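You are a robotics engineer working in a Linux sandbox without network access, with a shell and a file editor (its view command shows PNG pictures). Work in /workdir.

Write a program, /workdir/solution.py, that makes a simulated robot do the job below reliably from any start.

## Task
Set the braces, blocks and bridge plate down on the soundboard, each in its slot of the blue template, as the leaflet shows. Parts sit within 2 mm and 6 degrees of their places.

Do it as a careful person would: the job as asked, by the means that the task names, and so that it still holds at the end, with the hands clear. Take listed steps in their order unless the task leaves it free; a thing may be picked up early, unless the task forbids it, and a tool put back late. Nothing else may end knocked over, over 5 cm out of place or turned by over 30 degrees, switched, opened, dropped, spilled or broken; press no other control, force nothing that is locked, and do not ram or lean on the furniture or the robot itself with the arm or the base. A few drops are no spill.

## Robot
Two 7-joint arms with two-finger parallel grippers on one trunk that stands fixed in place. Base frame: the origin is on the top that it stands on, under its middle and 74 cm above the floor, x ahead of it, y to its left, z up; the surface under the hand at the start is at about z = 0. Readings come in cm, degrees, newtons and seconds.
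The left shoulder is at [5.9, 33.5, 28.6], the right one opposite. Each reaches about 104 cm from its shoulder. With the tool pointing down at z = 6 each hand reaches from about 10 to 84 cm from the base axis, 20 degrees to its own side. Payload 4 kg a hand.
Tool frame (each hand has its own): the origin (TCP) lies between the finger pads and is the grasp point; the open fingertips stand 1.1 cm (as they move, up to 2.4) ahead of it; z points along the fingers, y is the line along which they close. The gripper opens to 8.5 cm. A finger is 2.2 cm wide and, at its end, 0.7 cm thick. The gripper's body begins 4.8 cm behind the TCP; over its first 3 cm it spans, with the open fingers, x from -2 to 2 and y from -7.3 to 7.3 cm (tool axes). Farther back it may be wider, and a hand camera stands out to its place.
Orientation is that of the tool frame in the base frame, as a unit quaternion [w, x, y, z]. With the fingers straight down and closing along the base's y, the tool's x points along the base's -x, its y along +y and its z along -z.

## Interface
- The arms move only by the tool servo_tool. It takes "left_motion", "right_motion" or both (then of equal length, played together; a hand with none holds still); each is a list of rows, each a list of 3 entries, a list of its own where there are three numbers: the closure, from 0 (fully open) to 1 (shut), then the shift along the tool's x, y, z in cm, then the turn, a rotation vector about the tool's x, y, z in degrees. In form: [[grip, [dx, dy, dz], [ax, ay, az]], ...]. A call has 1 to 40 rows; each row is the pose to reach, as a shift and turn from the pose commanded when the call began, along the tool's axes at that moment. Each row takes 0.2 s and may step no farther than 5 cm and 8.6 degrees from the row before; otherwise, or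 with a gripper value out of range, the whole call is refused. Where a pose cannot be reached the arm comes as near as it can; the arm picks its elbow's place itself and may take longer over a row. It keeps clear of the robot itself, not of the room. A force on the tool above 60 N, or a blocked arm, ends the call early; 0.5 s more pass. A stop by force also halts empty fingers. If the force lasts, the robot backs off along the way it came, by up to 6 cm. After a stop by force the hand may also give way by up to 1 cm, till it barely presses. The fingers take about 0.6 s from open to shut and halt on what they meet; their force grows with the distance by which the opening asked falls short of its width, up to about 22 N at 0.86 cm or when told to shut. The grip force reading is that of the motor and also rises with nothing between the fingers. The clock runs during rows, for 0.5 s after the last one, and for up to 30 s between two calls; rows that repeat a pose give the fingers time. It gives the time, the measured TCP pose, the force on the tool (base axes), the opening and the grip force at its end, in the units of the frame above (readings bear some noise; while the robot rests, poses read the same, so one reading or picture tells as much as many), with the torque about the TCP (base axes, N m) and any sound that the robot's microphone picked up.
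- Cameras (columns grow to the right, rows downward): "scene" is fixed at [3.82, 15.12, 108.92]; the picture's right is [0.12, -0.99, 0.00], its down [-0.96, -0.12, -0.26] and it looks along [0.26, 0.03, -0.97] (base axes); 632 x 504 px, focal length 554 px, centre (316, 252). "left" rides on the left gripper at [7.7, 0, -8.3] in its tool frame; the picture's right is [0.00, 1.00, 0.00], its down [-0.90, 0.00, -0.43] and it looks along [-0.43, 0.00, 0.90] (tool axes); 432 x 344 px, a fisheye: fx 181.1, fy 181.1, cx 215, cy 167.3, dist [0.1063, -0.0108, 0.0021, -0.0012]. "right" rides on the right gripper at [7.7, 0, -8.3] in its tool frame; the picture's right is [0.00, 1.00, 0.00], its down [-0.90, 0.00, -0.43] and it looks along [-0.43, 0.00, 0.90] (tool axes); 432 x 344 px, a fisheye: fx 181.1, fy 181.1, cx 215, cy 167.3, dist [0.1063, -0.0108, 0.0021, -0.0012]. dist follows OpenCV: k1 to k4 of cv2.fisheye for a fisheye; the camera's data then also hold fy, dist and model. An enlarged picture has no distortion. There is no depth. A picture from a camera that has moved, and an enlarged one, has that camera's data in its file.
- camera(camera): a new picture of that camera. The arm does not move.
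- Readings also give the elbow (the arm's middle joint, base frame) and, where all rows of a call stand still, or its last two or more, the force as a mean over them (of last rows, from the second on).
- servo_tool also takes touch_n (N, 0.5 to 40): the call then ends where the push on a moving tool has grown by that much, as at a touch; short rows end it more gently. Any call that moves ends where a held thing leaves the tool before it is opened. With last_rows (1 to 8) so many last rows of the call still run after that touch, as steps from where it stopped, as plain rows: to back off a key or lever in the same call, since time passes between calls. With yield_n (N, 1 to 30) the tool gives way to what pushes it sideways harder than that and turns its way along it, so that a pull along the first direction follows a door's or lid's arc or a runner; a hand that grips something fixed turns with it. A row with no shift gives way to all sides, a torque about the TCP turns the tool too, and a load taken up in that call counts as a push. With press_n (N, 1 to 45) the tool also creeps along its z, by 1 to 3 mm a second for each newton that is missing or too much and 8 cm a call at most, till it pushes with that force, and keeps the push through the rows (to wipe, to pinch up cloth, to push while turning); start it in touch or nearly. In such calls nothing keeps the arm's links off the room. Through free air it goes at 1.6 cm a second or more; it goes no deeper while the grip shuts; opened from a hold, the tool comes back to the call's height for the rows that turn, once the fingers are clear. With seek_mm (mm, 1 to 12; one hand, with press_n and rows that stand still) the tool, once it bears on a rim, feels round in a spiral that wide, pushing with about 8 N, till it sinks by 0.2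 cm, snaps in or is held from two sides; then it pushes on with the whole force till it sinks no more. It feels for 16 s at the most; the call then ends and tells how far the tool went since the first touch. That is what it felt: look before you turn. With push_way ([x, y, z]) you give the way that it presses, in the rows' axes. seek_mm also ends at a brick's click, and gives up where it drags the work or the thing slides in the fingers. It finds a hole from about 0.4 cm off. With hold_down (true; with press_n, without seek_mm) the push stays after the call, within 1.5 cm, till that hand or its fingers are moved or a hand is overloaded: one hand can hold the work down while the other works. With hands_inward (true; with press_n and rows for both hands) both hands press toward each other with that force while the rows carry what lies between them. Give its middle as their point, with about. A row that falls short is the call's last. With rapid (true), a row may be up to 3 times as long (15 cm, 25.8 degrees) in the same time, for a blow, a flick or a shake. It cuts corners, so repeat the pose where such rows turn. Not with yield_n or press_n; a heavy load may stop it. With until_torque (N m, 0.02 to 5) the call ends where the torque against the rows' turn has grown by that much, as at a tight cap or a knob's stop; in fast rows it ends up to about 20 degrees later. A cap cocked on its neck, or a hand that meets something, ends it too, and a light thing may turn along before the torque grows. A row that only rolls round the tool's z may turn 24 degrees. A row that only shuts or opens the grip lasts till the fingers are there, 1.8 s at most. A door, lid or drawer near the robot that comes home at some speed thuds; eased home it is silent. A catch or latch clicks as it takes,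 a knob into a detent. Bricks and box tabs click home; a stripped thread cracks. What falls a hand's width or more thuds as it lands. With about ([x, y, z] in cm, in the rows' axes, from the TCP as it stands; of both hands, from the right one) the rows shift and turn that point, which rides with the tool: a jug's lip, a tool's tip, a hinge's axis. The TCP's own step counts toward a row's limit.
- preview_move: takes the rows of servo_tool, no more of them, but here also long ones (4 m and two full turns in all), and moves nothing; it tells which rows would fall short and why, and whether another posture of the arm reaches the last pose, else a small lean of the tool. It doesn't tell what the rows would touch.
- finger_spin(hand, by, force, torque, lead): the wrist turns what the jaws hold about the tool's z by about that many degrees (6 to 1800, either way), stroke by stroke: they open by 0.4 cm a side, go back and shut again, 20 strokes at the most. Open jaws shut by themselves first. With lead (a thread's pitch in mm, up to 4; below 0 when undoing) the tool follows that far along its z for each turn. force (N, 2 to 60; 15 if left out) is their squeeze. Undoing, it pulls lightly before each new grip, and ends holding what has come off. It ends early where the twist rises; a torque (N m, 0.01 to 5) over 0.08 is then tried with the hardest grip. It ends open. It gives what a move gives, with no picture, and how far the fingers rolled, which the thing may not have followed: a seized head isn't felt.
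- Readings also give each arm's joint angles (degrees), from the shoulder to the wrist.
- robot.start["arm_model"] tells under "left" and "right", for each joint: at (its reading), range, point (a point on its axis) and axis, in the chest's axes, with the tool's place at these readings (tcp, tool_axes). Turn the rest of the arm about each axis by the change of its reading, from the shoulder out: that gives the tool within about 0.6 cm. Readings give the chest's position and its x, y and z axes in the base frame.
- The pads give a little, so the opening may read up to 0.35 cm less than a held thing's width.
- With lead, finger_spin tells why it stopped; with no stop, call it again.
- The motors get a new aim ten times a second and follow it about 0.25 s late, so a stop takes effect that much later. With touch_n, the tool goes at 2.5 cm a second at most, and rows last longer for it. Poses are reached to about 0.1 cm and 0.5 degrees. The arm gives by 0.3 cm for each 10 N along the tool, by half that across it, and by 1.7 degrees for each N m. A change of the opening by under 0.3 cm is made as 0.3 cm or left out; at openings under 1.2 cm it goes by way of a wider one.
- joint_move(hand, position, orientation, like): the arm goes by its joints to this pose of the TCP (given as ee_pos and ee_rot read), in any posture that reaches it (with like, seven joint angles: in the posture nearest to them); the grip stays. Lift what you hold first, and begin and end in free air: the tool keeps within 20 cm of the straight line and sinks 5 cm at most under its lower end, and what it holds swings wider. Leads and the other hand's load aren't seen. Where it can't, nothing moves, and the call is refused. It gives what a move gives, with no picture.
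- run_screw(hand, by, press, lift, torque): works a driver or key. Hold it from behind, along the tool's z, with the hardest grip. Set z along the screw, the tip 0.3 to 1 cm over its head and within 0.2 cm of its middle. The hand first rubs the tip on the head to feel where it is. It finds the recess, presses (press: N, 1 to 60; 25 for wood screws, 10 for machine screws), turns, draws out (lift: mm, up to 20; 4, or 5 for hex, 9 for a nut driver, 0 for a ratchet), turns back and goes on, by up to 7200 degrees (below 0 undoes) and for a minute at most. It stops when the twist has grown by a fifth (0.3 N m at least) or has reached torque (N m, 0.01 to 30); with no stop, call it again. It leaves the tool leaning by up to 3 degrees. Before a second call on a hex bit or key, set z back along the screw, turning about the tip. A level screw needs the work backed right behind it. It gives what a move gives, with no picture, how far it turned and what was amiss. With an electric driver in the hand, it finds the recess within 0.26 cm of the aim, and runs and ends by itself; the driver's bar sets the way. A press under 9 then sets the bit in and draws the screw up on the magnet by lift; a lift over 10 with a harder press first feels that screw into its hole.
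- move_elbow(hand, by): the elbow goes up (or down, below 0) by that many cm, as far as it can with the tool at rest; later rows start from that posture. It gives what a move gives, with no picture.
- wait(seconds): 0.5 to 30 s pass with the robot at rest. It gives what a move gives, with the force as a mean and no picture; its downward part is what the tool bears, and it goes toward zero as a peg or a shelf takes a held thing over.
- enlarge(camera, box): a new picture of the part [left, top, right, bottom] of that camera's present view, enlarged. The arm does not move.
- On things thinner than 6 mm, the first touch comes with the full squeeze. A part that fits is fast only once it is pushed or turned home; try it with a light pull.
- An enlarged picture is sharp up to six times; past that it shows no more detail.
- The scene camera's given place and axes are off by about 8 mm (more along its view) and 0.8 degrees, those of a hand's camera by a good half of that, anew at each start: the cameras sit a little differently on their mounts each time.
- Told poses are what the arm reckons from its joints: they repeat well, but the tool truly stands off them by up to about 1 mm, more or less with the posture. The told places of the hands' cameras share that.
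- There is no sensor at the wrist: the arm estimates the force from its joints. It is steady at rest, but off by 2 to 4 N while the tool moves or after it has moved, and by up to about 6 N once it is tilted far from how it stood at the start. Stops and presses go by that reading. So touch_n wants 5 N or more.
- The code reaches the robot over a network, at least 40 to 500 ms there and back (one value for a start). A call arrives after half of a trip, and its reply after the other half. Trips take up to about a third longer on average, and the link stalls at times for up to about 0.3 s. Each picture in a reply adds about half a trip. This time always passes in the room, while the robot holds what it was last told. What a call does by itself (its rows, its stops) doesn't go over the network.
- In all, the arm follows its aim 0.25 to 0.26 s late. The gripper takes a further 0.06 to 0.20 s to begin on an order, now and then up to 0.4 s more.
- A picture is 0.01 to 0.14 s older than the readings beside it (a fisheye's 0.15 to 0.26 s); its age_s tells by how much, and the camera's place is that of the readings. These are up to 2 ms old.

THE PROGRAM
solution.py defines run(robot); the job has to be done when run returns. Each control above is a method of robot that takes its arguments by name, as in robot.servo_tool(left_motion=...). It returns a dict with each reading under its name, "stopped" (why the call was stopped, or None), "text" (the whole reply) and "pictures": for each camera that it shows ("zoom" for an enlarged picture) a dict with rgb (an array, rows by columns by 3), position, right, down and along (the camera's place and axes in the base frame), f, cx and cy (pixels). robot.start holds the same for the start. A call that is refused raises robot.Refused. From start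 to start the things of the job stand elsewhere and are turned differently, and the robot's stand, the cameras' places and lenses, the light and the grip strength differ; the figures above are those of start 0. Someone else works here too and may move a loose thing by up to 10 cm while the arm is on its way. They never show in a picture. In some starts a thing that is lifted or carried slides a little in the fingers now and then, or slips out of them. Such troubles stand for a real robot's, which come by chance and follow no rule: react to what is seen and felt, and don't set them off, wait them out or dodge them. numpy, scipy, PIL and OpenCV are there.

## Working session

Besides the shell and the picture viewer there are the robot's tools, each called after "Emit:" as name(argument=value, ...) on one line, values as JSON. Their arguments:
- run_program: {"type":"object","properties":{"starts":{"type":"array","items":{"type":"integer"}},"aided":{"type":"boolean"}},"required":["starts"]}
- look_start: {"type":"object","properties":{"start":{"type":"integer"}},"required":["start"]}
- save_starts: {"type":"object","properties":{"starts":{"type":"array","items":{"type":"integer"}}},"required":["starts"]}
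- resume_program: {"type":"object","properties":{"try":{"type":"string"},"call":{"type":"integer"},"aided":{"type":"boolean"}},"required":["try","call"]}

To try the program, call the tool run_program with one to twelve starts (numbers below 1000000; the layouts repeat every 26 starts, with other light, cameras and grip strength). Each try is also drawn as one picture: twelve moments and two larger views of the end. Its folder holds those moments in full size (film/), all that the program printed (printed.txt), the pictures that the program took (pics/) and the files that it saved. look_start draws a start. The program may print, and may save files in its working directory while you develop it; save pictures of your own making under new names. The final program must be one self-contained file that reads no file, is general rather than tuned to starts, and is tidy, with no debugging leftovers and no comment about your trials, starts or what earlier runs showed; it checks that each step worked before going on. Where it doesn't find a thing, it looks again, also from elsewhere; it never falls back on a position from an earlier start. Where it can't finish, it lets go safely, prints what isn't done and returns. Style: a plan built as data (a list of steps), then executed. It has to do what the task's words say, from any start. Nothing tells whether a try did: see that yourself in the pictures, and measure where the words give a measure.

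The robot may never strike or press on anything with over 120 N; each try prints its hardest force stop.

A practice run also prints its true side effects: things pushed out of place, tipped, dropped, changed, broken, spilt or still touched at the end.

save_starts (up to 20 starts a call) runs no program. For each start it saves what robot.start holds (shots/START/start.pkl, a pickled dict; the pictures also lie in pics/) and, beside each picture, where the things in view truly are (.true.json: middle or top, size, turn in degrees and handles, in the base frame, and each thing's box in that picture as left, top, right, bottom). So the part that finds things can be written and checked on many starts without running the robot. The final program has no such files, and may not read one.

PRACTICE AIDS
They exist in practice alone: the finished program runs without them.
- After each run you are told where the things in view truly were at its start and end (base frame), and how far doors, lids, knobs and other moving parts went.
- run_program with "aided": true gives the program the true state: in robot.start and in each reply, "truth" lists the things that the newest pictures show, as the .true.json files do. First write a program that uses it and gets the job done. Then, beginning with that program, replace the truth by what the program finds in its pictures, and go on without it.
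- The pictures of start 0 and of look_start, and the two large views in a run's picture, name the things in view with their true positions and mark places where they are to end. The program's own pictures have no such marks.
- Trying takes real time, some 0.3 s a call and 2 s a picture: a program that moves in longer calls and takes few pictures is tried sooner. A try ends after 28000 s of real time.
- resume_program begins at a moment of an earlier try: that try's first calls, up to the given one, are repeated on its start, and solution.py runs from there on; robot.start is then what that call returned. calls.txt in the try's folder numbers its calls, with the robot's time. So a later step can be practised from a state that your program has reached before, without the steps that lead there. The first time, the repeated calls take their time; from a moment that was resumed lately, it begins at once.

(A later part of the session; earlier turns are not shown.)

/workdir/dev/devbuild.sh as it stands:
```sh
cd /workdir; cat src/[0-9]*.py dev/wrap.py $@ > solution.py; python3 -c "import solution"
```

```bash
cd /workdir; cat src/70_grasp* src/80_worker*
```

```text
# ---------------------------------------------------------------- choosing a grasp

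SWIVELS = (0, 30, -30, 60, -60, 90, -90)
PITCHES = (0, 12, -12, 22, -22, 32, 42, 52, 62, 68)
ROLLS = (0, 12, -12, 22, -22, 30, -30)
PLAYS = ((1.4, 0.3), (1.0, 0.15), (0.7, 0))  # how much wider than a part the fingers open, with that gap outside


def tool_turn(yaw, pitch=0, roll=0):
    """Fingers down, the camera on the side facing away from `yaw`; with pitch above 0 it is on top."""
    return flat(0, 0, 0, yaw) @ POINTING_DOWN @ pose(turn=(0, pitch, 0)) @ pose(turn=(roll, 0, 0))


@dataclass(eq=False)
class Grasp:
    tool: np.ndarray     # in the part's frame, as the fingers close
    holding: np.ndarray  # the same once it is lifted: slanting pads tip the part till it lies flat on them
    width: float
    cost: float = 0
    exact: bool = False  # by the sides and without tipping it: good enough to go straight to the slot


def finger_pose(turn, width, height, shift):
    """The tool's pose that has the fingertips at that height, closing along y at x = shift."""
    tip = tip_reach(width)
    tips = move(turn, [(x * PAD_WIDTH / 2, y * width / 2, tip) for x in (-1, 1) for y in (-1, 1)])
    bearing = move(turn, (-np.clip(2 * turn[2, 0], -0.7, 0.7), 0, tip))
    return shifted(turn, (shift - bearing[0], -bearing[1], height - tips[:, 2].min()))


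@functools.cache
def grasps_of(stance):
    """The ways to take a part in that stance, the plainest first."""
    shape, (length, width, height) = stance.shape, stance.size
    farthest = np.abs(shape.corners[-4:, 0]).min() - (0.4 if shape.pale else 1.2)
    shifts = [0] + [way * shift for shift in ((0.5,) if length < 5.5 else (1.5, 3, 5, 7.5)) if shift <= farthest
                    for way in (1, -1)]
    tip_height = shape.tip_height if stance.standing else max(0.12, height / 2 - 0.7)
    ways = [(0, width, tip_height, shift, abs(shift) / 2) for shift in shifts]
    if length < FULL_OPENING - 2:
        ends = stance.frame[1, 3] - 0.3 * np.sign(stance.frame[1, 3]) if shape.pale else 0
        ways += [(90, length, 0.12 if shape.pale else tip_height, ends + shift, 3 + abs(shift))
                 for shift in ((0, 0.65, -0.65) if stance.standing else (0,))]
    grasps = []
    for (across, span, low, shift, cost), yaw, pitch, roll in itertools.product(ways, (0, 180), PITCHES, ROLLS):
        if roll and (across or not stance.standing):
            continue
        tool, holding = (inv(stance.frame) @ flat(0, 0, 0, across)
                         @ finger_pose(tool_turn(yaw, pitch, slant), span, tips, shift)
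                         for slant, tips in ((roll, low - span / 2 * np.sin(np.radians(abs(roll)))), (0, low)))
        end = local(holding, (np.sign(move(holding, LENS)[0]) * length / 2, 0, 0.5))
        end_unseen = not across and unit(end - LENS) @ LENS_AXIS < np.cos(np.radians(48))
        cost += abs(pitch) / (10 if pitch > 0 else 6) + abs(roll) / 3 + 2 * end_unseen
        grasps.append(Grasp(tool, holding, span, cost, stance.standing and not (across or roll)))
    return sorted(grasps, key=lambda grasp: grasp.cost)


@dataclass
class Reach:
    """How a hand gets down to a part: from `hover`, in the posture `angles`, with that opening."""
    part: Part
    tool: np.ndarray
    hover: np.ndarray
    angles: np.ndarray
    opening: float


def plan_reach(room, hand, part, holding, width, drop=0):
    """How the hand can take or leave the part where it is given, if need be `drop` higher; or None."""
    tool = part.frame @ holding
    tool = raised(tool, np.clip(0.1 - lowest(placed(tool, hand_shape(round(width, 1)))), 0, drop))
    for play, gap in PLAYS:
        fingers = hand_shape(round(width + play + 2 * gap, 1))
        spheres = placed(tool, fingers)
        if room.gap_to_things(spheres, skip=part) > 0 and room.gap_to_furniture(spheres) > 0:
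            break
    else:
        return None
    hover = raised(tool, HOVER_FLOOR - lowest(placed(tool, loaded_hand(width + play, part.shape, inv(holding)))))
    for swivel in SWIVELS:
        low = hand.chain.posture(tool, swivel)
        high = None if low is None else hand.chain.follow(hover, low)
        if high is not None and hand.chain.slack(high) > 2:
            body = hand.chain.body([low, (low + high) / 2, high], fingers).reshape(-1, 4)
            if room.gap_to_furniture(body) > 0:
                return Reach(part, tool, hover, high, width + play)
    return None


@dataclass
class Transfer:
    """A part's way from where it is to another place."""
    hand: Hand
    grasp: Grasp
    pick: Reach
    put: Reach
    to_slot: bool

    def is_free(self, room):
        riding = loaded_hand(self.grasp.width, self.pick.part.shape, inv(self.grasp.holding))
        return room.route(self.hand, self.pick.angles, self.put.angles, riding) is not None


def offers(hands, grasps):
    """Pairs of hand and grasp in tiers of equal merit, the best first."""
    pairs = sorted(((grasp.cost + 2.5 * rank, hand, grasp) for rank, hand in enumerate(hands) for grasp in grasps),
                   key=lambda pair: pair[0])
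    return [[pair[1:] for pair in tier] for _, tier in itertools.groupby(pairs, key=lambda pair: pair[0])]


def is_ready(part):
    """Whether a part stands level on the table, or the plate on its rest, so that its height is known."""
    heights = (0, REST_SIZE[2]) if part.shape is PLATE else (0,)
    return part.stance.standing and part.foot[2, 2] > 0.9999 and np.isclose(part.foot[2, 3], heights).any()


def seatings(room, hands, part, seat):
    """Yields, in tiers of equal merit, each hand and grasp that can put the part into the seat, and how."""
    seat = raised(seat, max(0, SLOT_DEPTH + 0.1 - part.shape.tip_height))  # as deep as the fingertips let it
    ends = [Part(standing(part.shape), seat @ turn) for turn in (pose(), HALF_TURN)[:1 + part.shape.reversible]]
    for tier in offers(hands, [grasp for grasp in grasps_of(standing(part.shape)) if grasp.exact]):
        yield [(hand, grasp, put) for (hand, grasp), end in itertools.product(tier, ends)
               if (put := plan_reach(room.without(part), hand, end, grasp.holding, grasp.width))]


def plan_setting(room, hands, part, seat):
    """Yields the transfers that take the part straight to its seat, the best first."""
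    for tier in seatings(room, hands, part, seat) if is_ready(part) else []:
        transfers = [Transfer(hand, grasp, pick, put, True) for hand, grasp, put in tier
                     if (pick := plan_reach(room, hand, part, grasp.tool, grasp.width))]
        yield from sorted(transfers, key=lambda way: abs(way.pick.angles - way.put.angles).max()
                          + abs(way.pick.angles - way.hand.angles).max() / 2)


def free_places(room, size, near):
    """Yields poses on bare table at which a thing of that size would stand clear, the roomy and near ones first."""
    spots, end = room.bare_spots(), (size[0] / 2, 0, 0)
    spots = spots[np.argsort(np.linalg.norm(spots - near, axis=1))][:250]
    for (gap, furniture_gap), spot, yaw in itertools.product(((2.4, 6), (1.0, 4)), spots, range(0, 360, 30)):
        spheres = placed(flat(*spot, yaw), beads(end, np.negative(end), gap + size[1] / 2, 1.0))
        if room.is_bare(spheres) and room.gap_to_boxes(spheres) > 0 and room.gap_to_furniture(spheres) > furniture_gap:
            yield flat(*spot, yaw)


def plan_puts(room, hand, part, holding, width, places):
    """Yields the ways to leave a held part at one of the places: standing if the grasp allows, else as it lay."""
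    for stance in dict.fromkeys((standing(part.shape), part.stance)):
        if (stance.frame @ holding)[2, 2] < -0.3:
            ends = (replace(part, stance=stance, foot=place) for place in places)
            yield from filter(None, (plan_reach(room, hand, end, holding, width, drop=1.1) for end in ends))


def plan_moves(room, hands, part, places):
    """Yields the transfers that stand the part at one of the places."""
    places = list(itertools.islice(places, 60))
    picks = ((hand, grasp, pick) for hand, grasp in itertools.chain(*offers(hands, grasps_of(part.stance)))
             if grasp.holding[2, 2] < -0.3 and (pick := plan_reach(room, hand, part, grasp.tool, grasp.width)))
    for hand, grasp, pick in itertools.islice(picks, 40):
        put = next(plan_puts(room.without(part), hand, part, grasp.holding, grasp.width, places), None)
        if put and put.part.stance.standing:
            yield Transfer(hand, grasp, pick, put, False)


def plan_staging(room, hands, part, seat):
    """Yields the transfers that stand the part at a free place from which it can go to the seat."""
    def leads_on(place):
        return any(plan_reach(others, hand, Part(standing(part.shape), place), grasp.tool, grasp.width)
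                   for hand, grasp, _ in onward)

    others = room.without(part)
    onward = list(itertools.islice(itertools.chain.from_iterable(seatings(room, hands, part, seat)), 6))
    places = free_places(others, part.shape.size, (part.middle + seat[:3, 3]) / 2)
    return plan_moves(room, hands, part, filter(leads_on, places)) if onward else []


def gap_of(part, other):
    """How far the other part is from the middle of this one."""
    return gaps_to_box(as_spheres(part.middle), other.foot, other.stance.size)[0]


def lies_on(other, part):
    reach = other.foot[:3, 0] * other.stance.size[0] / 2
    touching = gaps_to_box(beads(other.middle - reach, other.middle + reach, 0, 0.3), part.foot,
                           part.stance.size + (0, 0, 5)).min() < 0
    return touching and other.middle[2] > part.middle[2] - 0.1 and other.shape is not WIDE_BRACE


def plan_clearing(room, hands, other, part):
    """Yields the transfers that take the other part well away from this one."""
    places = free_places(room.without(other), other.shape.size, other.middle)
    return plan_moves(room, hands, other, (place for place in places
                                           if gap_of(part, Part(standing(other.shape), place)) > 10))


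# ---------------------------------------------------------------- moving about and looking

def around(points, radius):
    """The corners of a level square round each point."""
    return (np.reshape(points, (-1, 1, 3)) + rectangle(2 * radius, 2 * radius, 0)).reshape(-1, 3)


def side_offsets(part, sides):
    """Where a camera may stand, from the part, to see it from those sides."""
    return [part.foot[:3, :3] @ (x, side * y, z) for x, y, z in ((0, 17, 19), (9, 17, 20), (-9, 17, 20), (0, 15, 26))
            for side in sides]


class Worker:
    """Moves the arms through the room and keeps what is known of it up to date."""

    def __init__(self, robot):
        self.hands = [Hand(robot, name) for name in ("left", "right")]
        template = self.find_template(robot)
        self.room = Room(self.hands, template, Walls([hand.overview for hand in self.hands], template))
        self.able = []       # the hands whose cameras are calibrated
        self.hints = []      # places where something showed that could not be made out
        self.suspect = None  # where a part was lost

    def find_template(self, robot):
        """The template's rough pose, from the hands' cameras or else from the fixed one."""
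        for _ in range(3):
            template = spot_template([hand.overview for hand in self.hands])
            if template is None:
                picture = robot.camera(camera="scene")["pictures"]["scene"]
                template = spot_template([View(picture, Camera(picture), pose(picture["position"] - LENS))])
            if template is not None:
                return template
            for hand in self.hands:
                hand.look_round()
        raise Trouble("the template is not to be seen")

    def travel(self, hand, angles, goal=None):
        """Takes the arm to a posture, with the other one out of the way. Returns whether there was a free way."""
        other = self.room.other(hand)
        if angles is not PARKING:
            self.park(other)
        goal = hand.chain.forward(angles)[0] if goal is None else goal
        for _ in range(4):
            stops = self.room.route(hand, hand.angles, angles, hand.riding, other.angles)
            if stops is None:
                break
            if all(hand.swing(stop, goal if stop is angles else hand.chain.forward(stop)[0]) for stop in stops):
                return True
        return False

    def park(self, hand):
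        if abs(hand.angles - PARKING).max() > 15 and not self.travel(hand, PARKING):
            raise Trouble(f"the {hand.name} arm has no free way to its rest")

    def look(self, hand, points):
        view = hand.look(points)
        other = self.room.other(hand)
        view.hidden = view.behind(np.vstack([
            self.room.fixed, hand.chain.body(hand.angles, hand_shape(round(hand.opening, 1)))[0],
            other.chain.body(other.angles, HAND_ROUGHLY)[0]]))
        view.hidden[[0, -1]] = view.hidden[:, [0, -1]] = 1
        return view

    def viewpoints(self, hand, target, eyes, yaws):
        """Yields postures that put the camera at one of the eyes, with the target in plain sight."""
        for pitch, swivel, eye in itertools.product((0, 20, -20, 40), SWIVELS[:3], eyes):
            if gaps_to_spheres(beads(eye, target + 2 * unit(eye - target), 0, 1), self.room.fixed).min() < 0:
                continue
            goals = [pose(eye) @ tool_turn(yaw, pitch) @ pose(-LENS) for yaw in yaws]
            askew = [np.linalg.norm((hand.pixels(goal, target) - (215, 110)) / (110, 65)) for goal in goals]
            postures = [hand.chain.posture(goal, swivel) for goal, off in zip(goals, askew) if off < 1]
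            postures = [angles for angles in postures
                        if angles is not None and self.room.gap_in_travel(hand, angles, hand.riding) > 0.5]
            if postures:
                yield min(postures, key=lambda angles: abs(angles - hand.angles).max())

    def face(self, target, offsets, hands=None, yaws=range(0, 360, 30)):
        """Takes a camera to one of the offsets from the target, the earlier the better. Returns its hand, or None."""
        for hand in hands or self.hands_for(target):
            for angles in itertools.islice(self.viewpoints(hand, target, [target + way for way in offsets], yaws), 3):
                if self.travel(hand, angles):
                    return hand
        return None

    def hands_for(self, point):
        """The hands with a calibrated camera, the handier for that place first."""
        return sorted(self.able, key=lambda hand: np.linalg.norm(point - hand.chain.shoulder)
                      + 25 * (abs(hand.angles - PARKING).max() < 15))

    def calibrate(self, hand, turned):
        """Finds how the hand's camera sits, from views of the template that are turned against each other."""
        room, views = self.room, []
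        inward = heading(hand.chain.shoulder - room.template[:3, 3])
        offsets = [(0, 0, 26)] + [move(flat(0, 0, 0, inward + way), (9, 0, 25)) for way in (180, 0, 90, -90)]
        for turn, x, y in ((-135, -6, 0), (-45, 5, 3), (45, -6, 0), (135, 5, -3)):
            target = move(room.template, (x, y, 0))
            if self.face(target, offsets, [hand], [inward + turned + turn + by for by in (0, 20, -20)]):
                views.append(self.look(hand, around(target, 20)))
        template = calibrate(views, room.template, [part.corners for part in room.parts]) if len(views) > 1 else None
        if template is not None:
            self.able.append(hand)
            room.template, room.walls = template, Walls([each.overview for each in self.hands], template)
            for view in views:
                self.note(view)

    def review(self, wood, part):
        """Checks a known part against the wood that a view shows. Returns whether the view casts doubt on it."""
        room, view = self.room, wood.view
        others = room.without(part)
        wood = wood.without(grown(view.cover([other.corners for other in others.parts]), 2))
        expected = cv2.countNonZero(view.cover([part.corners]) & wood.clear)
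        if not view.sees_well(part.middle) or expected < 150 or wood.in_sight(part).mean() < 0.4:
            return False
        patch = wood.at(part)
        if len(patch.pixels) < 0.2 * expected or len(patch.rim) < 12:
            room.loose.remove(part)
            return False
        fitted = patch.fitted(part, others.rested)
        if patch.match(fitted) < 0.5:
            return True
        part.foot = fitted.foot
        return False

    def discover(self, patch, doubted):
        """Adds the part that a patch shows, in place of the doubted ones that it overlaps."""
        room = self.room
        part = patch.recognised(room.without(*doubted).rested)
        if part:
            room.loose = [old for old in room.loose if old not in doubted or not patch.overlap(old)] + [part]
            if part.shape is PLATE and room.rests is None:
                room.rests = [raised(part.foot, -REST_SIZE[2])]
        return part

    def note(self, view):
        """Brings the list of loose parts up to date with a view. Returns the parts that it casts doubt on."""
        room = self.room
        pale, dark = woods(view, room.template)
        doubted = [part for part in list(room.loose) if self.review(pale if part.shape.pale else dark, part)]
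        for wood, bridging in itertools.product((dark, pale), (3, 1)):
            known = grown(view.cover([part.corners for part in room.parts if part not in doubted]), 2)
            rests = view.cover([move(foot, cuboid(*np.add(REST_SIZE, 0.8))) for foot in room.rests or []])
            for patch in wood.without(known).pieces(bridging):
                spot = view.on_plane(patch.pixels.mean(axis=0), 1)
                if (room.walls.gaps(as_spheres(spot))[0] > 0.6 and rests[patch.mask > 0].mean() < 0.85
                        and not (view.sees_well(spot) and self.discover(patch, doubted))
                        and bridging == 1 and 0.8 < len(patch.pixels) * view.grain(spot) ** 2 < 80):
                    self.hints.append(spot)
        colours = view.colours(view.project(TABLE_GRID))
        table = is_wood(colours) & (abs(paleness(colours)) < 0.02) | ~view.spared(known, TABLE_GRID)
        room.bare |= table & view.spared(view.hidden, TABLE_GRID) & ~on_board(local(room.template, TABLE_GRID))
        return [part for part in doubted if part in room.loose]

    def missing(self):
        """The lengths of the parts that are still to be set and have not been seen."""
        return (Counter(step.shape.size[0] for step in PLAN if step not in self.room.seated)
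                - Counter(part.shape.size[0] for part in self.room.loose))

    def examine(self, spot, earlier_eyes):
        """Looks at a place from a new side, if possible with nothing fixed in front of it or behind it."""
        def crowding(offset):
            sight = np.linspace(np.r_[spot + offset, 0], np.r_[spot + (0, 0, 1), 5], 25)
            return -min(0, gaps_to_spheres(sight, self.room.fixed).min())

        offsets = [(0, 0, 30)] + [move(flat(0, 0, 0, way), (aside, 0, 27))
                                  for aside in (11, 19) for way in range(0, 360, 45)]
        offsets = [offset for offset in offsets if all(np.linalg.norm(spot + offset - eye) > 10 for eye in earlier_eyes)]
        hand = self.face(spot, sorted(offsets, key=crowding)[:7])
        if hand:
            self.note(self.look(hand, around(spot, 18)))
            earlier_eyes.append(move(hand.tool, LENS))

    def search(self, found):
        """Looks at what has not been made out, and twice over the table, till found() holds or all is seen."""
        room, near, visits, eyes = self.room, self.suspect, [], []
        grid = [move(room.template, (x, y, -TEMPLATE_TOP)) for x in range(-45, 28, 18) for y in range(-27, 28, 18)]
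        grid = [spot for spot in grid if room.walls.gaps(as_spheres(spot))[0] > 0] * 2
        self.hints += [] if near is None else [near * (1, 1, 0) + (0, 0, 1)]
        while not found():
            middle = np.mean([part.middle for part in room.loose] or [room.template[:3, 3]], axis=0)
            spots = [(spot, 0) for spot in self.hints if room.gap_to_parts(spot) > 1] + [(spot, 14) for spot in grid]
            repeats = [sum(np.linalg.norm(spot - visit) < 5 for visit in visits) for spot, _ in spots]
            costs = [toll + 25 * count + np.linalg.norm(spot - (middle if near is None else near)) if count < 2
                     else np.inf for (spot, toll), count in zip(spots, repeats)]
            if min(costs) == np.inf:
                return False
            spot = spots[np.argmin(costs)][0]
            self.examine(spot, eyes if repeats[np.argmin(costs)] else [])
            visits.append(spot)
            eyes += [move(hand.tool, LENS) for hand in self.hands]
        self.hints, self.suspect = [], None
        return True

    def confirm(self, view, part):
        """Measures a part anew, as far as the view shows it."""
        before = part.foot
        doubted = self.note(view)
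        distance, angle = gap_between(before, part.foot)
        if part in doubted:
            raise self.lost(part, f"the {part.shape.name} does not look as it did")
        if part not in self.room.loose or distance > 1.5 or angle > 20:
            raise Trouble(f"the {part.shape.name} is not where it was", near=part.middle)

    def lost(self, part, why):
        """Forgets where a part is, so that it is looked for anew. Returns the trouble."""
        self.room.loose.remove(part)
        return Trouble(why, near=part.middle)

    def find_notch(self, part):
        """Looks at a cross brace from the side to learn which of the two it is and which way it faces."""
        marks = move(part.frame, [(-NOTCH_X, 0, 0.9), (NOTCH_X, 0, 0.9)])
        offsets = [offset for offset in side_offsets(part, (1, -1)) if self.room.gap_to_boxes(
            np.vstack([beads(mark, part.middle + offset, 0.3, 0.3) for mark in marks]), skip=part) > 0]
        while hand := self.face(part.middle, offsets):
            view = self.look(hand, around(part.corners[:4], 2))
            self.confirm(view, part)
            options = [Part(standing(shape), part.foot @ turn, True)
                       for shape in (WIDE_BRACE, SLIM_BRACE) for turn in (pose(), HALF_TURN)]
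            options.sort(key=lambda option: notch_evidence(view, option))
            best, second = (notch_evidence(view, option) for option in options[:-3:-1])
            if best > max(0.025, 1.5 * second):
                self.room.loose[self.room.loose.index(part)] = options[-1]
                return
            offsets = [offset for offset in offsets if np.linalg.norm(part.middle + offset - view.eye[:3, 3]) > 4]
        raise Trouble("the notch of a cross brace does not show")
```

```bash
cd /workdir; cat src/90_job*; cat dev/wrap.py
```

```text
# ---------------------------------------------------------------- the job

VIEW_HEIGHT = 2.0  # of a held part over the template while both are measured: clear of the seated braces
SUNK = 0.15        # over its seat, a part counts as in its slot
ATTEMPTS = 14      # transfers that a step may take

PECKS = [move(flat(0, 0, 0, 137.5 * turn), (0.035 * turn ** 0.5, 0, 0)) for turn in range(45)]  # an even spread

# The slim brace's way from the lap joint into its slot: x, y and z of its notch, the dip of its long end, its yaw.
INTO_SLOT = [
    (0, 0, 0.55, 0, 0), (0.12, 0, 0.55, 0.4, 0),                                      # the long end dips,
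    (0.12, 0, 0.55, 1.0, 1.3), (0.12, 0, 0.55, 1.4, -1.5), (0.12, 0, 0.55, 1.8, 1.5),  # sways into the slot
    (0.12, 0, 0.55, 2.1, -0.8), (-0.2, 0, 0.55, 2.1, 0),                              # and butts on its end;
    (-0.2, 0.12, 0.35, 1.4, 0.4), (-0.2, -0.12, 0.2, 0.8, -0.4), (-0.2, 0.12, 0.08, 0.3, 0.4),  # the rest follows
    (0, 0, 0, 0, 0)]


def about_notch(x, y, z, dip=0, yaw=0):
    return pose((x + NOTCH_X, y, z), (0, -dip, yaw)) @ pose((-NOTCH_X, 0, 0))


def circling(start, radius):
    """Poses on a level spiral that widens and narrows again."""
    return [shifted(start, move(flat(0, 0, 0, 1440 * share), (radius * np.sin(np.pi * share), 0, 0)))
            for share in np.linspace(0, 1, 37)]


class Job(Worker):
    """Carries out the plan."""

    def __init__(self, robot):
        super().__init__(robot)
        self.attempts = Counter()  # by step, and by step, hand and grasp
        self.unsure = False        # a transfer went wrong, and may have disturbed the seated parts

    def take(self, hand, part, grasp):
        """Measures the part twice more on the way down, grips it and lifts it."""
        for height in (2.5, 0):
            self.confirm(self.look(hand, around(part.corners, 4)), part)
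            reach = plan_reach(self.room, hand, part, grasp.tool, grasp.width)
            if reach is None:
                raise Trouble(f"there is no room for the fingers at the {part.shape.name}")
            if abs(reach.opening - hand.asked) > 0.1:
                hand.set_opening(reach.opening)
            hand.over(reach.tool)
            if not hand.slide(raised(reach.tool, height), touch_n=7):
                raise self.lost(part, f"the fingers met something at the {part.shape.name}")
        hand.settle(reach.tool)
        if not hand.grip(grasp.width):
            hand.release(reach.opening)
            if part.shape is PLATE:
                self.room.rests = []
            raise self.lost(part, f"the fingers missed the {part.shape.name}")
        self.room.loose.remove(part)
        miss = (inv(part.frame @ grasp.tool) @ hand.tool)[:3, 3]
        hand.load, hand.held = part, inv(grasp.holding @ pose(miss * (1, 0, 1)))
        hand.rise()

    def set_down(self, hand, reach):
        """Leaves the held part on the table."""
        if not self.travel(hand, reach.angles, reach.hover):
            raise Trouble(f"there is no free way for the {hand.load.shape.name}")
        hand.slide(raised(reach.tool, 1.8))
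        hand.slide(raised(reach.tool, -0.6), stride=0.25, touch_n=5)
        hand.release(reach.opening)
        self.room.loose.append(reach.part)
        hand.rise()

    def showing_places(self, hand, seat):
        """Poses of the tool beside the seat at which the slot's end and the held part's would show, the best first."""
        room, shape, lens = self.room, hand.load.shape, local(hand.held, LENS)
        side = np.sign(lens[0])
        end = shape.corners[side * shape.corners[:, 0] > 0]
        end = np.vstack([end + (side * out, 0, 0) for out in (0, 0.3, 0.6)])

        def flaws(frame):
            behind = ground_behind(move(frame, lens), move(frame, end))
            blue = on_blue(behind) & (gaps_to_spheres(as_spheres(move(room.template, behind)), room.fixed) > 0.3)
            crowding = max(0, 2 - room.gap_to_furniture(as_spheres(move(room.template @ frame, shape.corners))))
            return 10 * (1 - blue.mean()) + 2 * crowding + np.linalg.norm(local(seat, frame[:3, 3])[:2] + (side * 1.5, 0))

        frames = [raised(seat, VIEW_HEIGHT - seat[2, 3]) @ pose((x, way * (y + shape.size[1]), 0))
                  for x in (0, 1.5, -1.5, 3, -3) for y in (0.6, 1.2, 2) for way in (1, -1)]
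        return [room.template @ frame @ inv(hand.held) for frame in sorted(frames, key=flaws)]

    def show(self, hand, tool, angles):
        """Brings the held part to a showing place, in a posture like `angles`. Returns whether it could."""
        hover = raised(tool, HOVER_FLOOR - lowest(placed(tool, hand.riding)))
        postures = [hand.chain.follow(goal, angles) for goal in (tool, hover)]
        if any(posture is None or hand.chain.slack(posture) < 1 for posture in postures):
            return False
        spheres = hand.chain.body(postures, hand.riding).reshape(-1, 4)
        if self.room.gap_to_furniture(spheres) < -0.3 or self.room.gap_to_things(spheres) < 0:
            return False
        hand.rise()
        return self.travel(hand, postures[1], hover) and hand.slide(tool)

    def line_up(self, hand, reach):
        """Measures the held part and the template in one view. Returns the tool's pose that seats the part."""
        room, shape = self.room, hand.load.shape
        seat = inv(room.template) @ reach.part.frame
        reached = (tool for tool in self.showing_places(hand, seat) if self.show(hand, tool, reach.angles))
        for tool in itertools.islice(reached, 3):
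            view = self.look(hand, around(move(tool @ hand.held, shape.corners[:4]), 4 if shape.pale else 5.5))
            held = Part(standing(shape), hand.tool @ hand.held)
            template = fit_template(view, room.template, [part.corners for part in room.parts + [held]])
            if template is not None:
                higher = template[2, 3] - TEMPLATE_TOP
                frame = fit_held(view, raised(held.frame, higher), shape)
                if frame is not None:
                    hand.held = inv(hand.tool) @ raised(frame, -higher)
                    return template @ seat @ inv(frame) @ hand.tool
        raise Trouble(f"the {shape.name} cannot be lined up with its slot")

    def join(self, hand, goal):
        """Works the slim brace into the lap joint and its slot. Returns whether it may be let go."""
        def tool(*station):
            return goal @ hand.held @ about_notch(*station) @ inv(hand.held)

        def passes(spot, edge):
            low = tool(*spot, edge - 0.3)
            hand.slide(low, stride=0.3)
            return hand.tool[2, 3] - low[2, 3] < 0.14

        def peck(spots, edges):
            """Taps at one spot after the other till the brace gets past the edges at those heights."""
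            for spot in spots:
                high = tool(*spot, 1.9)
                hand.play([raised(hand.aim, high[2, 3] - hand.aim[2, 3])] * 2 + [high])
                if all(passes(spot, edge) for edge in edges):
                    return spot
            raise Trouble("the cross braces do not go together")

        aside = 0.3 * np.sign(inv(hand.held)[0, 3] - NOTCH_X)  # so that only the other's notch lets it pass
        hand.settle(tool(aside, 0, 1.9))
        _, across = peck([(aside, x) for x, _, _ in PECKS], edges=[1.55])
        x, y = peck([(x, across + 0.6 * y) for x, y, _ in PECKS], edges=[1.55, 0.8])
        stations = np.add(INTO_SLOT, (x, y / 2, 0, 0, 0))
        hand.play([tool(*row) for a, b in zip(stations, stations[1:]) for row in np.linspace(a, b, 5)[1:]])
        return self.press(hand, goal) < SLOT_DEPTH

    def press(self, hand, goal):
        """Lowers the held part till it bears. Returns how far it then is over its seat."""
        hand.slide(raised(goal, -0.3), stride=0.25, touch_n=5)
        if hand.tool[2, 3] - goal[2, 3] > SUNK:
            hand.slide(goal, stride=0.1, touch_n=7)
        return hand.tool[2, 3] - goal[2, 3]

    def insert(self, hand, goal):
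        """Lowers the held part and feels for the slot. Returns whether it sank in."""
        hand.over(goal)
        if hand.load.shape is SLIM_BRACE:
            return self.join(hand, goal)
        hand.settle(raised(goal, 0.8))
        height = self.press(hand, goal)
        for _ in range(2):
            if height > SUNK:
                hand.play([hand.aim], press_n=6, seek_mm=2, push_way=(-hand.tool[2, :3]).tolist())
                height = hand.tool[2, 3] - goal[2, 3]
        return height <= SUNK

    def seat(self, hand, step, reach):
        """Sets the held part into its slot and lets go. One that slips out right over the slot may well fall in."""
        goal = self.line_up(hand, reach)
        with contextlib.suppress(Slip):
            if not self.insert(hand, goal):
                raise Trouble(f"the {step.shape.name} does not go into its slot")
        hand.release(reach.opening)
        self.room.seated[step] = Part(standing(step.shape), self.room.template @ step.seat)
        hand.rise()

    def judge(self, view, steps):
        """Whether the view shows the parts of these steps in their seats; None for one that it cannot tell of."""
        room = self.room
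        template = fit_template(view, room.template, [part.corners for part in room.parts])
        return [None if template is None else shows_seated(
            view, template, step, [part.corners for part in room.parts if part is not room.seated[step]])
            for step in steps]

    def verdicts(self, step, side):
        """Whether each end of a part shows in its seat, as seen from one side."""
        part, length = self.room.seated[step], step.shape.size[0]
        hand = self.face(part.middle, side_offsets(part, [side]))
        spots = [move(part.frame, (x, 0, 0)) for x in ([0] if length < 11 else [-length / 4, length / 4])]
        return [self.judge(self.look(hand, around(spot, 7)), [step])[0] for spot in spots if hand]

    def sits(self, step):
        """Looks at a part from one side, and from the other if it is flat or in doubt."""
        verdicts = self.verdicts(step, 1)
        if step.shape is PLATE or not verdicts or not all(verdicts):
            verdicts += self.verdicts(step, -1)
        return verdicts.count(False) <= (step.shape is not PLATE and verdicts.count(True) > 1)

    def rub_in(self, hand, reach):
        """Presses a fingertip on the plate and circles, so that it slides into its slot."""
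        hand.set_opening(0)
        if self.travel(hand, reach.angles, reach.hover):
            hand.slide(raised(reach.tool, 1.5))
            hand.slide(raised(reach.tool, -0.5), stride=0.25, touch_n=5)
            hand.play(circling(hand.aim, radius=0.3), press_n=6, push_way=(-hand.tool[2, :3]).tolist())
            hand.rise()

    def unseat(self, step):
        """Counts a step's part as loose again, and looks where it is."""
        part = self.room.seated.pop(step)
        self.examine(part.middle, [])
        if step.shape.size[0] in self.missing():
            self.room.loose.append(part)

    def check(self, hand, step, reach):
        """Makes sure that a part sits in its slot."""
        if self.sits(step):
            return
        if step.shape is PLATE:
            self.rub_in(hand, reach)
            if self.sits(step):
                return
        self.unseat(step)
        raise Trouble(f"the {step.shape.name} does not sit in its slot")

    def inspect(self):
        """Looks over all the seated parts once more, and closely at the doubtful ones. Returns whether all sit."""
        room, steps, verdicts = self.room, list(self.room.seated), []
        for turn in (0, 90) if steps else ():
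            offsets = [move(flat(0, 0, 0, turn + way), (17, 0, 27)) for way in (200, 20, 170, -10)]
            if hand := self.face(room.template[:3, 3], offsets):
                verdicts.append(self.judge(self.look(hand, around(room.template[:3, 3], 17)), steps))
        shown = [step for step, *seen in zip(steps, *verdicts) if any(seen) and False not in seen]
        out = [step for step in steps if step not in shown and not self.sits(step)]
        for step in out:
            print(f"Trouble: the {step.shape.name} has come out of its slot.")
            self.unseat(step)
        self.unsure = False
        return not out

    def candidates(self, step):
        """The loose parts that a step could use, the nearest to its slot first."""
        room, seat = self.room, self.room.template @ step.seat
        while True:
            parts = [part for part in room.loose if part.shape.size[0] == step.shape.size[0]]
            fitting = [part for part in parts if not step.shape.notch_z or part.facing_known and part.shape is step.shape]
            unknown = [part for part in parts if not part.facing_known]
            if fitting or not any(map(is_ready, unknown)):
                return sorted(fitting or unknown, key=lambda part: np.linalg.norm(part.middle - seat[:3, 3]))
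            self.find_notch(next(filter(is_ready, unknown)))

    def transfers(self, step):
        """Yields ways to get on with a step: its part goes to the seat or to a better place, or another one yields."""
        def clearing(others):
            for other in others:
                yield from itertools.islice(plan_clearing(room, self.hands_for(other.middle), other, parts[0]), 3)

        room, seat, parts = self.room, self.room.template @ step.seat, self.candidates(step)
        others = sorted(room.without(parts[0]).loose, key=lambda other: gap_of(parts[0], other))
        yield from clearing(other for other in others if lies_on(other, parts[0]))
        for part in parts:
            yield from itertools.islice(plan_setting(room, self.hands_for(part.middle), part, seat), 4)
        for part in parts[:2]:
            yield from itertools.islice(plan_staging(room, self.hands_for(part.middle), part, seat), 6)
        yield from clearing(other for other in others[:3] if gap_of(parts[0], other) < 7)

    def advance(self, step):
        """Makes one transfer toward a step."""
        for transfer in self.transfers(step):
            hand = transfer.hand
            if self.attempts[step, hand, transfer.grasp] > 1 or not transfer.is_free(self.room):
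                continue
            hand.set_opening(transfer.pick.opening)
            if self.travel(hand, transfer.pick.angles, transfer.pick.hover):
                self.attempts[step, hand, transfer.grasp] += 1
                self.take(hand, transfer.pick.part, transfer.grasp)
                self.unsure = True
                if transfer.to_slot:
                    self.seat(hand, step, transfer.put)
                    self.check(hand, step, transfer.put)
                else:
                    self.set_down(hand, transfer.put)
                self.unsure = False
                return
        raise Trouble(f"there is no way to take the {step.shape.name}")

    def put_away(self, hand):
        """Sets the held part down at a free place, else where it came from, else right below."""
        room, part = self.room, hand.load
        places = list(itertools.islice(free_places(room, part.shape.size, hand.tool[:3, 3]), 400)) + [part.foot]
        for reach in itertools.islice(plan_puts(room, hand, part, inv(hand.held), hand.span, places), 12):
            if room.route(hand, hand.angles, reach.angles, hand.riding):
                self.set_down(hand, reach)
                return
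        hand.slide(raised(hand.aim, -hand.aim[2, 3]), touch_n=5)
        hand.release(hand.span + 1)
        self.hints.append(hand.tool[:3, 3])
        hand.rise()

    def recover(self):
        """Gets both hands up, and empty."""
        for hand in self.hands:
            hand.rise()
            if hand.load is not None:
                self.put_away(hand)

    def persist(self, action, attempts):
        """Repeats an action till it reports that it is done, recovering from troubles. Returns whether it did."""
        for _ in range(attempts):
            try:
                self.recover()
                if action():
                    return True
            except Trouble as trouble:
                print(f"Trouble: {trouble}.")
                self.suspect = trouble.near
        return False

    def get_bearings(self):
        """Calibrates the cameras and looks for all the parts. Returns whether a hand can be used."""
        for turned, hand in itertools.product((0, 45), self.hands[::-1]):
            if hand not in self.able:
                self.calibrate(hand, turned)
        if self.able:
            self.search(lambda: not self.missing())
        return bool(self.able)

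    def undone(self):
        return [step for step in PLAN if step not in self.room.seated]

    def do(self, step):
        """Carries out a step of the plan. Returns whether its part sits in the slot."""
        while step not in self.room.seated and self.attempts[step] < ATTEMPTS:
            self.attempts[step] += 1
            if self.search(lambda: step.shape.size[0] not in self.missing()):
                self.advance(step)
            else:
                self.attempts[step] += ATTEMPTS // 2
        return step in self.room.seated

    def work(self):
        """Goes through the open steps in order. Returns whether it is at an end: all done, or a step given up."""
        if self.unsure:
            self.inspect()
        return not all(self.do(step) for step in self.undone()) or self.inspect()

    def withdraw(self):
        for hand in self.hands:
            self.park(hand)
        return True


def run(robot):
    try:
        job = Job(robot)
    except Trouble as trouble:
        print(f"Nothing is done: {trouble}.")
        return
    if job.persist(job.get_bearings, 3):
        job.persist(job.work, 3 * ATTEMPTS)
    job.persist(job.withdraw, 4)
    undone = [step.shape.name for step in job.undone()]
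    print("Not done: " + ", ".join(undone) if undone else "All parts sit in their slots.")


# ======== development wrapper
import pickle, time, traceback, os
np.set_printoptions(precision=2, suppress=True, linewidth=220)
LOG = []; T0 = time.time(); NCALL = [0]
def _wrap(cls, name, after=None, before=None):
    old = getattr(cls, name) if not isinstance(cls, dict) else cls[name]
    def new(*a, **k):
        if before: before(*a, **k)
        r = old(*a, **k)
        if after: after(r, *a, **k)
        return r
    if isinstance(cls, dict): cls[name] = new
    else: setattr(cls, name, new)
_print = print
def _p(*a): _print('[%d %.0fs]' % (NCALL[0], time.time() - T0), *a, flush=True)
print = _p
def _d(f): return '%s %.1f' % (f[:3, 3], heading(f[:2, 0]))
def _pd(p): return '%s%s %s' % (p.shape.name, '' if p.stance.standing else ' FALLEN%d' % stances_of(p.shape).index(p.stance), _d(p.foot))
def _e(a, b):
    e = inv(a) @ b
    return '%s mm %s deg' % (np.round(e[:3, 3] * 10, 1), np.round(turn_of(e), 2))
def _pack(p): return (p.shape.name, p.frame, stances_of(p.shape).index(p.stance), p.foot, p.facing_known)
class _Robot:
    def __init__(self, r): self.r, self.start, self.Refused, self.last = r, r.start, r.Refused, r.start
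    def __getattr__(self, n):
        def f(**k):
            NCALL[0] += 1
            try:
                self.last = out = getattr(self.r, n)(**k)
            except self.Refused as e:
                NCALL[0] -= 1
                _p('REFUSED', n, e, k.get('hand'), np.array(k.get('like', 0)), 'from', np.array(self.last[k.get('hand', 'left') + '_joint angles']))
                raise
            if out.get('stopped') or 'seek_mm' in k: _p('   ', n, {a: b for a, b in k.items() if 'motion' not in a and a not in ('like', 'orientation', 'push_way', 'position')}, 'STOP', str(out.get('stopped'))[:90])
            return out
        return f
def _look(v, self, hand, points):
    v.call = NCALL[0]
    LOG.append(dict(call=NCALL[0], hand=hand.name, picture=v.picture, tool=hand.tool, opening=hand.opening, hidden=np.packbits(v.hidden), offset=hand.camera.offset, gains=hand.camera.gains,
                    template=self.room.template, load=hand.load and hand.load.shape.name, held=hand.held, truth=hand.robot.last.get('truth'), rests=self.room.rests, angles=hand.angles,
                    loose=[_pack(p) for p in self.room.loose], seated=[PLAN.index(s) for s in self.room.seated]))
_wrap(Worker, 'look', _look)
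_wrap(Worker, 'calibrate', lambda r, s, h, t: _p('calibrated', h.name, h in s.able, h.camera.offset[:3, 3], turn_of(h.camera.offset), _d(s.room.template), len(s.room.loose)))
_wrap(Worker, 'find_notch', lambda r, s, p: _p('notch', [_pd(q) for q in s.room.loose if q.facing_known]))
_wrap(Worker, 'examine', lambda r, s, spot, e: _p('   examined', spot[:2], len(s.room.loose), [float(k) for k in s.missing()]))
_wrap(Worker, 'discover', lambda r, s, p, d: r and SNAPS and _p('   discovered', _pd(r), '%.2f' % p.match(r)))
_B = [None]
_wrap(Worker, 'confirm', lambda r, s, v, p: _p('   again', _e(_B[0], p.foot)), lambda s, v, p: _B.__setitem__(0, p.foot))
_wrap(Job, 'take', lambda r, s, h, p, g: _p('   took w=%.2f' % h.opening), lambda s, h, p, g: _p('take', _pd(p), h.name, 'cost %.1f' % g.cost, 'lean', np.round(np.degrees(np.arcsin((p.stance.frame @ g.tool)[:2, 2]))), 'x %.1f' % g.tool[0, 3], 'open %.1f' % h.asked))
_wrap(Job, 'set_down', None, lambda s, h, r: _p('set down', _pd(r.part)))
_wrap(Job, 'judge', lambda r, s, v, st: len(st) > 1 and _p('   overview', ''.join('?' if x is None else '+' if x else '-' for x in r)))
_wrap(Job, 'verdicts', lambda r, *a: _p('   seated?', r))
def _snap(job, step):
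    room = job.room
    SNAPS[NCALL[0]] = dict(step=PLAN.index(step), template=room.template, rests=room.rests, bare=room.bare.copy(), able=[h.name for h in job.able],
        loose=[_pack(p) for p in room.loose], seated=[PLAN.index(s) for s in room.seated],
        hands={h.name: (h.camera.offset, h.asked, h.aim) for h in job.hands})
    _p('STEP', PLAN.index(step), step.shape.name, len(room.loose))
SNAPS = {}
_wrap(Job, 'do', None, _snap)
_wrap(globals(), 'fit_held', lambda r, v, f, *a: _p('   held', None if r is None else _e(f, r)))
_wrap(globals(), 'fit_template', lambda r, v, f, *a: _p('   template', None if r is None else _e(f, r)))
_wrap(Job, 'insert', lambda r, s, h, g: _p('   insert', r, _e(g, h.tool), 'dz %.1f' % (10 * (h.tool[2, 3] - g[2, 3])), h.force))
_wrap(Trouble, '__init__', lambda r, s, why, near=None: near is not None and _p('   near', near))
_run = run
RESUME = None
def _restore(job, sn):
    room = job.room; SH = {s.shape.name: s.shape for s in PLAN}
    for h in job.hands:
        h.camera.offset, h.asked, h.aim = sn['hands'][h.name]
    room.template, room.rests, room.bare = sn['template'], sn['rests'], sn['bare']
    room.walls = Walls([h.overview for h in job.hands], room.template)
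    job.able = [h for h in job.hands if h.name in sn['able']]
    room.loose = [Part(stances_of(SH[n])[k], foot, known) for n, f, k, foot, known in sn['loose']]
    room.seated = {PLAN[k]: Part(standing(PLAN[k].shape), room.template @ PLAN[k].seat) for k in sn['seated']}
def _resumed(robot):
    d, call = RESUME
    first, snaps = pickle.load(open(d + '/snaps.pkl', 'rb')); sn = snaps[call]; now = robot.start
    robot.start = first; job = Job(robot); NCALL[0] = call
    for h in job.hands: h.read(now)
    _restore(job, sn)
    return job, sn['step']
def _rest(job, k):
    job.persist(job.work, 40)
    job.persist(job.withdraw, 4)
def run(robot):
    robot = _Robot(robot)
    import signal
    def _alarm(*a): raise SystemError('WATCHDOG')
    signal.signal(signal.SIGALRM, _alarm); signal.alarm(1100)
    try:
        _rest(*_resumed(robot)) if RESUME else _run(robot)
    finally:
        pickle.dump(LOG, open('log.pkl', 'wb')); pickle.dump((robot.start, SNAPS), open('snaps.pkl', 'wb')); _p('end')
        _print('\n'.join([' '] * 1500))
```

```bash
cd /workdir; sh dev/devbuild.sh && echo ok; cat dev/s.sh; cat dev/l.sh; nproc
```

```text
ok
# short log: dev/s.sh RUN [from] [to] [width]
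awk -v a=${2:-0} -v b=${3:-99999} '{c=substr($1,2)+0} c>=a&&c<=b' /workdir/runs/$1/printed.txt | grep -v "again \[\|took\|the force on the tool changed\|template \[\|^ *$\|held \[\|insert True\|examined\|calibrated.*True\|\] take\|STEP\|seated? \[np.True_\]\|seated? \[np.True_, np.True_\]\|   near\|notch \[" | sed 's/servo_tool//; s/STOP stopped in row//; s/; the commanded pose.*//; s/np\.//g; s/{.press_n.*hand)/SEEK/' | cut -c1-${4:-125}
# long log: dev/l.sh RUN from to [width]
awk -v a=$2 -v b=$3 '{c=substr($1,2)+0} c>=a&&c<=b' /workdir/runs/$1/printed.txt | grep -v "^ *$\|template \[" | sed 's/servo_tool//; s/STOP stopped in row//; s/; the commanded pose.*//; s/np\.//g; s/: the force on the tool changed.*//' | cut -c1-${4:-130}
2
```

Emit:
run_program(starts=[2,7,15,3], aided=true)

```text
start 2: the program ran to its end; ended at 1878 s after 969 calls; force stops 0; side effects: none; picture: runs/025_start2/film.png
truly, at the start (base frame, cm): wide cross brace middle [24.7, 62.0, 0.8], turned 0.0 degrees; slim cross brace middle [-12.8, 44.8, 0.8], turned -90.0 degrees; transverse bar middle [28.0, 54.6, 0.9], turned 9.0 degrees; long tone bar middle [27.9, 59.4, 0.7], turned -3.0 degrees; short tone bar middle [4.2, 65.8, 0.7], turned -3.0 degrees; short brace middle [10.9, 72.8, 0.7], turned 175.0 degrees; short brace middle [34.9, 67.2, 0.7], turned 161.0 degrees; short brace middle [4.3, 48.2, 0.7], turned -175.0 degrees; short brace middle [27.7, 48.6, 0.7], turned -104.0 degrees; short brace middle [0.8, 44.2, 0.7], turned -45.0 degrees; neck block middle [21.7, 48.0, 2.5], turned 43.0 degrees; tail block middle [4.6, 71.4, 2.5], turned 154.0 degrees; bridge plate middle [22.3, 66.9, 1.1], turned -81.0 degrees; base plate middle [28.9, -6.4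, 2.2], turned -90.0 degrees; leaflet middle [49.1, -18.2, 13.3], turned -90.0 degrees; bar magnet middle [22.4, -6.4, 1.8], turned -90.0 degrees
truly, at the end (base frame, cm): wide cross brace middle [19.9, 24.7, 2.4], turned -45.0 degrees; slim cross brace middle [-12.8, 44.8, 0.8], turned -90.0 degrees; transverse bar middle [28.0, 54.6, 0.9], turned 9.0 degrees; long tone bar middle [27.9, 59.4, 0.7], turned -3.0 degrees; short tone bar middle [4.2, 65.8, 0.7], turned -3.0 degrees; short brace middle [14.7, 25.9, 2.1], turned 45.0 degrees; short brace middle [29.4, 28.5, 2.1], turned 136.0 degrees; short brace middle [26.7, 25.8, 2.1], turned -45.0 degrees; short brace middle [24.9, 15.8, 2.1], turned 90.0 degrees; short brace middle [16.6, 15.7, 2.1], turned 90.0 degrees; short brace middle [12.0, 28.5, 2.1], turned 45.0 degrees; neck block middle [21.7, 48.0, 2.5], turned 43.0 degrees; tail block middle [4.6, 71.4, 2.5], turned 154.0 degrees; bridge plate middle [20.8, 29.3, 1.7], turned -90.0 degrees

start 7: the program ran to its end; ended at 915 s after 621 calls; force stops 0; side effects: none; picture: runs/025_start7/film.png
truly, at the start (base frame, cm): wide cross brace middle [40.6, 26.2, 0.8], turned 3.0 degrees; slim cross brace middle [41.5, 22.2, 0.8], turned -2.0 degrees; transverse bar middle [42.9, 19.1, 0.9], turned 1.0 degrees; long tone bar middle [46.9, 38.4, 0.7], turned -13.0 degrees; short tone bar middle [31.9, 40.0, 0.7], turned 13.0 degrees; short brace middle [51.1, 16.0, 0.7], turned -13.0 degrees; short brace middle [10.5, 4.1, 0.7], turned 48.0 degrees; short brace middle [38.8, 12.3, 0.7], turned -120.0 degrees; short brace middle [29.9, 17.4, 0.7], turned 143.0 degrees; short brace middle [22.4, 36.9, 0.7], turned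 -48.0 degrees; short brace middle [19.9, 31.9, 0.7], turned -174.0 degrees; neck block middle [21.3, 23.9, 2.5], turned 63.0 degrees; tail block middle [31.0, 31.9, 2.5], turned 54.0 degrees; bridge plate middle [43.2, 32.6, 1.1], turned -84.0 degrees; leaflet middle [64.7, 1.4, 13.3], turned -89.0 degrees; plate rest middle [43.2, 32.6, 0.4], turned -84.0 degrees
truly, at the end (base frame, cm): wide cross brace middle [34.1, -9.6, 2.2], turned -45.0 degrees; slim cross brace middle [37.4, -9.6, 2.2], turned -135.0 degrees; transverse bar middle [35.7, -22.1, 2.3], turned 0.0 degrees; long tone bar middle [36.2, -1.5, 2.2], turned -169.0 degrees; short tone bar middle [34.3, 1.3, 2.2], turned -168.0 degrees; short brace middle [41.7, -9.2, 2.1], turned -45.0 degrees; short brace middle [31.6, -19.3, 2.1], turned -90.0 degrees; short brace middle [39.9, -19.3, 2.1], turned -90.0 degrees; short brace middle [44.3, -6.4, 2.1], turned 135.0 degrees; short brace middle [27.0, -6.5, 2.1], turned -135.0 degrees; short brace middle [29.7, -9.2, 2.1], turned -135.0 degrees; neck block middle [35.7, -25.3, 4.0], turned 90.0 degrees; tail block middle [35.7, 4.6, 4.0], turned -90.0 degrees; bridge plate middle [35.7, -5.8, 1.7], turned -90.0 degrees

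start 15: the program ran to its end; ended at 1900 s after 970 calls; force stops 0; side effects: none; picture: runs/025_start15/film.png
truly, at the start (base frame, cm): wide cross brace middle [42.1, 49.1, 0.8], turned 12.0 degrees; slim cross brace middle [39.7, 33.1, 0.8], turned 0.0 degrees; transverse bar middle [37.1, 24.0, 0.9], turned 26.0 degrees; long tone bar middle [11.5, 6.6, 0.7], turned -12.0 degrees; short tone bar middle [10.7, 21.6, 0.7], turned 1.0 degrees; short brace middle [25.7, 38.2, 0.7], turned -72.0 degrees; short brace middle [4.4, 25.2, 0.7], turned 14.0 degrees; short brace middle [11.2, 27.0, 0.7], turned -168.0 degrees; short brace middle [10.8, 16.1, 0.7], turned -105.0 degrees; short brace middle [51.6, 38.0, 0.7], turned -70.0 degrees; short brace middle [42.5, 36.8, 0.7], turned -91.0 degrees; neck block middle [20.6, 46.4, 2.5], turned 5.0 degrees; tail block middle [46.7, 19.9, 2.5], turned -7.0 degrees; bridge plate middle [38.1, 41.8, 1.1], turned -92.0 degrees; plate rest middle [38.1, 41.8, 0.4], turned -92.0 degrees; leaflet middle [63.2, 13.4, 13.3], turned -89.0 degrees
truly, at the end (base frame, cm): wide cross brace middle [42.1, 49.1, 0.8], turned 12.0 degrees; slim cross brace middle [39.7, 33.1, 0.8], turned 0.0 degrees; transverse bar middle [37.1, 24.0, 0.9], turned 26.0 degrees; long tone bar middle [11.0, -15.0, 0.7], turned -180.0 degrees; short tone bar middle [10.7, 21.6, 0.7], turned 1.0 degrees; short brace middle [44.4, 3.5, 2.1], turned -45.0 degrees; short brace middle [29.7, 0.8, 2.1], turned 46.0 degrees; short brace middle [31.5, -9.2, 2.1], turned 90.0 degrees; short brace middle [17.1, -1.1, 0.3], turned -8.0 degrees; short brace middle [41.7, 0.8, 2.1], turned -45.0 degrees; short brace middle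 [39.9, -9.2, 2.1], turned -90.0 degrees; neck block middle [20.6, 46.4, 2.5], turned 5.0 degrees; tail block middle [46.7, 19.9, 2.5], turned -7.0 degrees; bridge plate middle [35.7, 4.2, 1.7], turned -90.0 degrees

start 3: the program ran to its end; ended at 924 s after 618 calls; force stops 0; side effects: none; picture: runs/025_start3/film.png
truly, at the start (base frame, cm): wide cross brace middle [35.2, 26.4, 0.8], turned 4.0 degrees; slim cross brace middle [39.7, 23.1, 0.8], turned 0.0 degrees; transverse bar middle [39.5, 17.9, 0.9], turned 0.0 degrees; long tone bar middle [37.3, 12.2, 0.7], turned 17.0 degrees; short tone bar middle [16.6, 39.5, 0.7], turned -30.0 degrees; short brace middle [23.9, 31.8, 0.7], turned -123.0 degrees; short brace middle [56.8, 32.3, 0.7], turned 150.0 degrees; short brace middle [18.2, 11.6, 0.7], turned 155.0 degrees; short brace middle [50.7, 7.7, 0.7], turned 148.0 degrees; short brace middle [33.0, 40.5, 0.7], turned -37.0 degrees; short brace middle [56.2, 36.7, 0.7], turned -104.0 degrees; neck block middle [11.2, 1.7, 2.5], turned 87.0 degrees; tail block middle [5.3, 20.6, 2.5], turned 105.0 degrees; bridge plate middle [40.3, 32.7, 1.1], turned -94.0 degrees; plate rest middle [40.3, 32.7, 0.4], turned -94.0 degrees; leaflet middle [64.1, 2.3, 13.3], turned -90.0 degrees
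truly, at the end (base frame, cm): wide cross brace middle [34.1, -9.6, 2.2], turned -45.0 degrees; slim cross brace middle [37.3, -9.6, 2.2], turned -135.0 degrees; transverse bar middle [35.7, -22.1, 2.3], turned 0.0 degrees; long tone bar middle [36.2, -1.5, 2.2], turned 11.0 degrees; short tone bar middle [34.4, 1.3, 2.2], turned -168.0 degrees; short brace middle [31.5, -19.2, 2.1], turned -90.0 degrees; short brace middle [41.7, -9.2, 2.1], turned 135.0 degrees; short brace middle [39.9, -19.2, 2.1], turned 90.0 degrees; short brace middle [27.0, -6.5, 2.1], turned 45.0 degrees; short brace middle [29.8, -9.2, 2.1], turned -135.0 degrees; short brace middle [44.4, -6.5, 2.1], turned -45.0 degrees; neck block middle [35.7, -25.3, 4.0], turned 91.0 degrees; tail block middle [35.7, 4.6, 4.0], turned -90.0 degrees; bridge plate middle [35.7, -5.8, 1.7], turned -90.0 degrees
```

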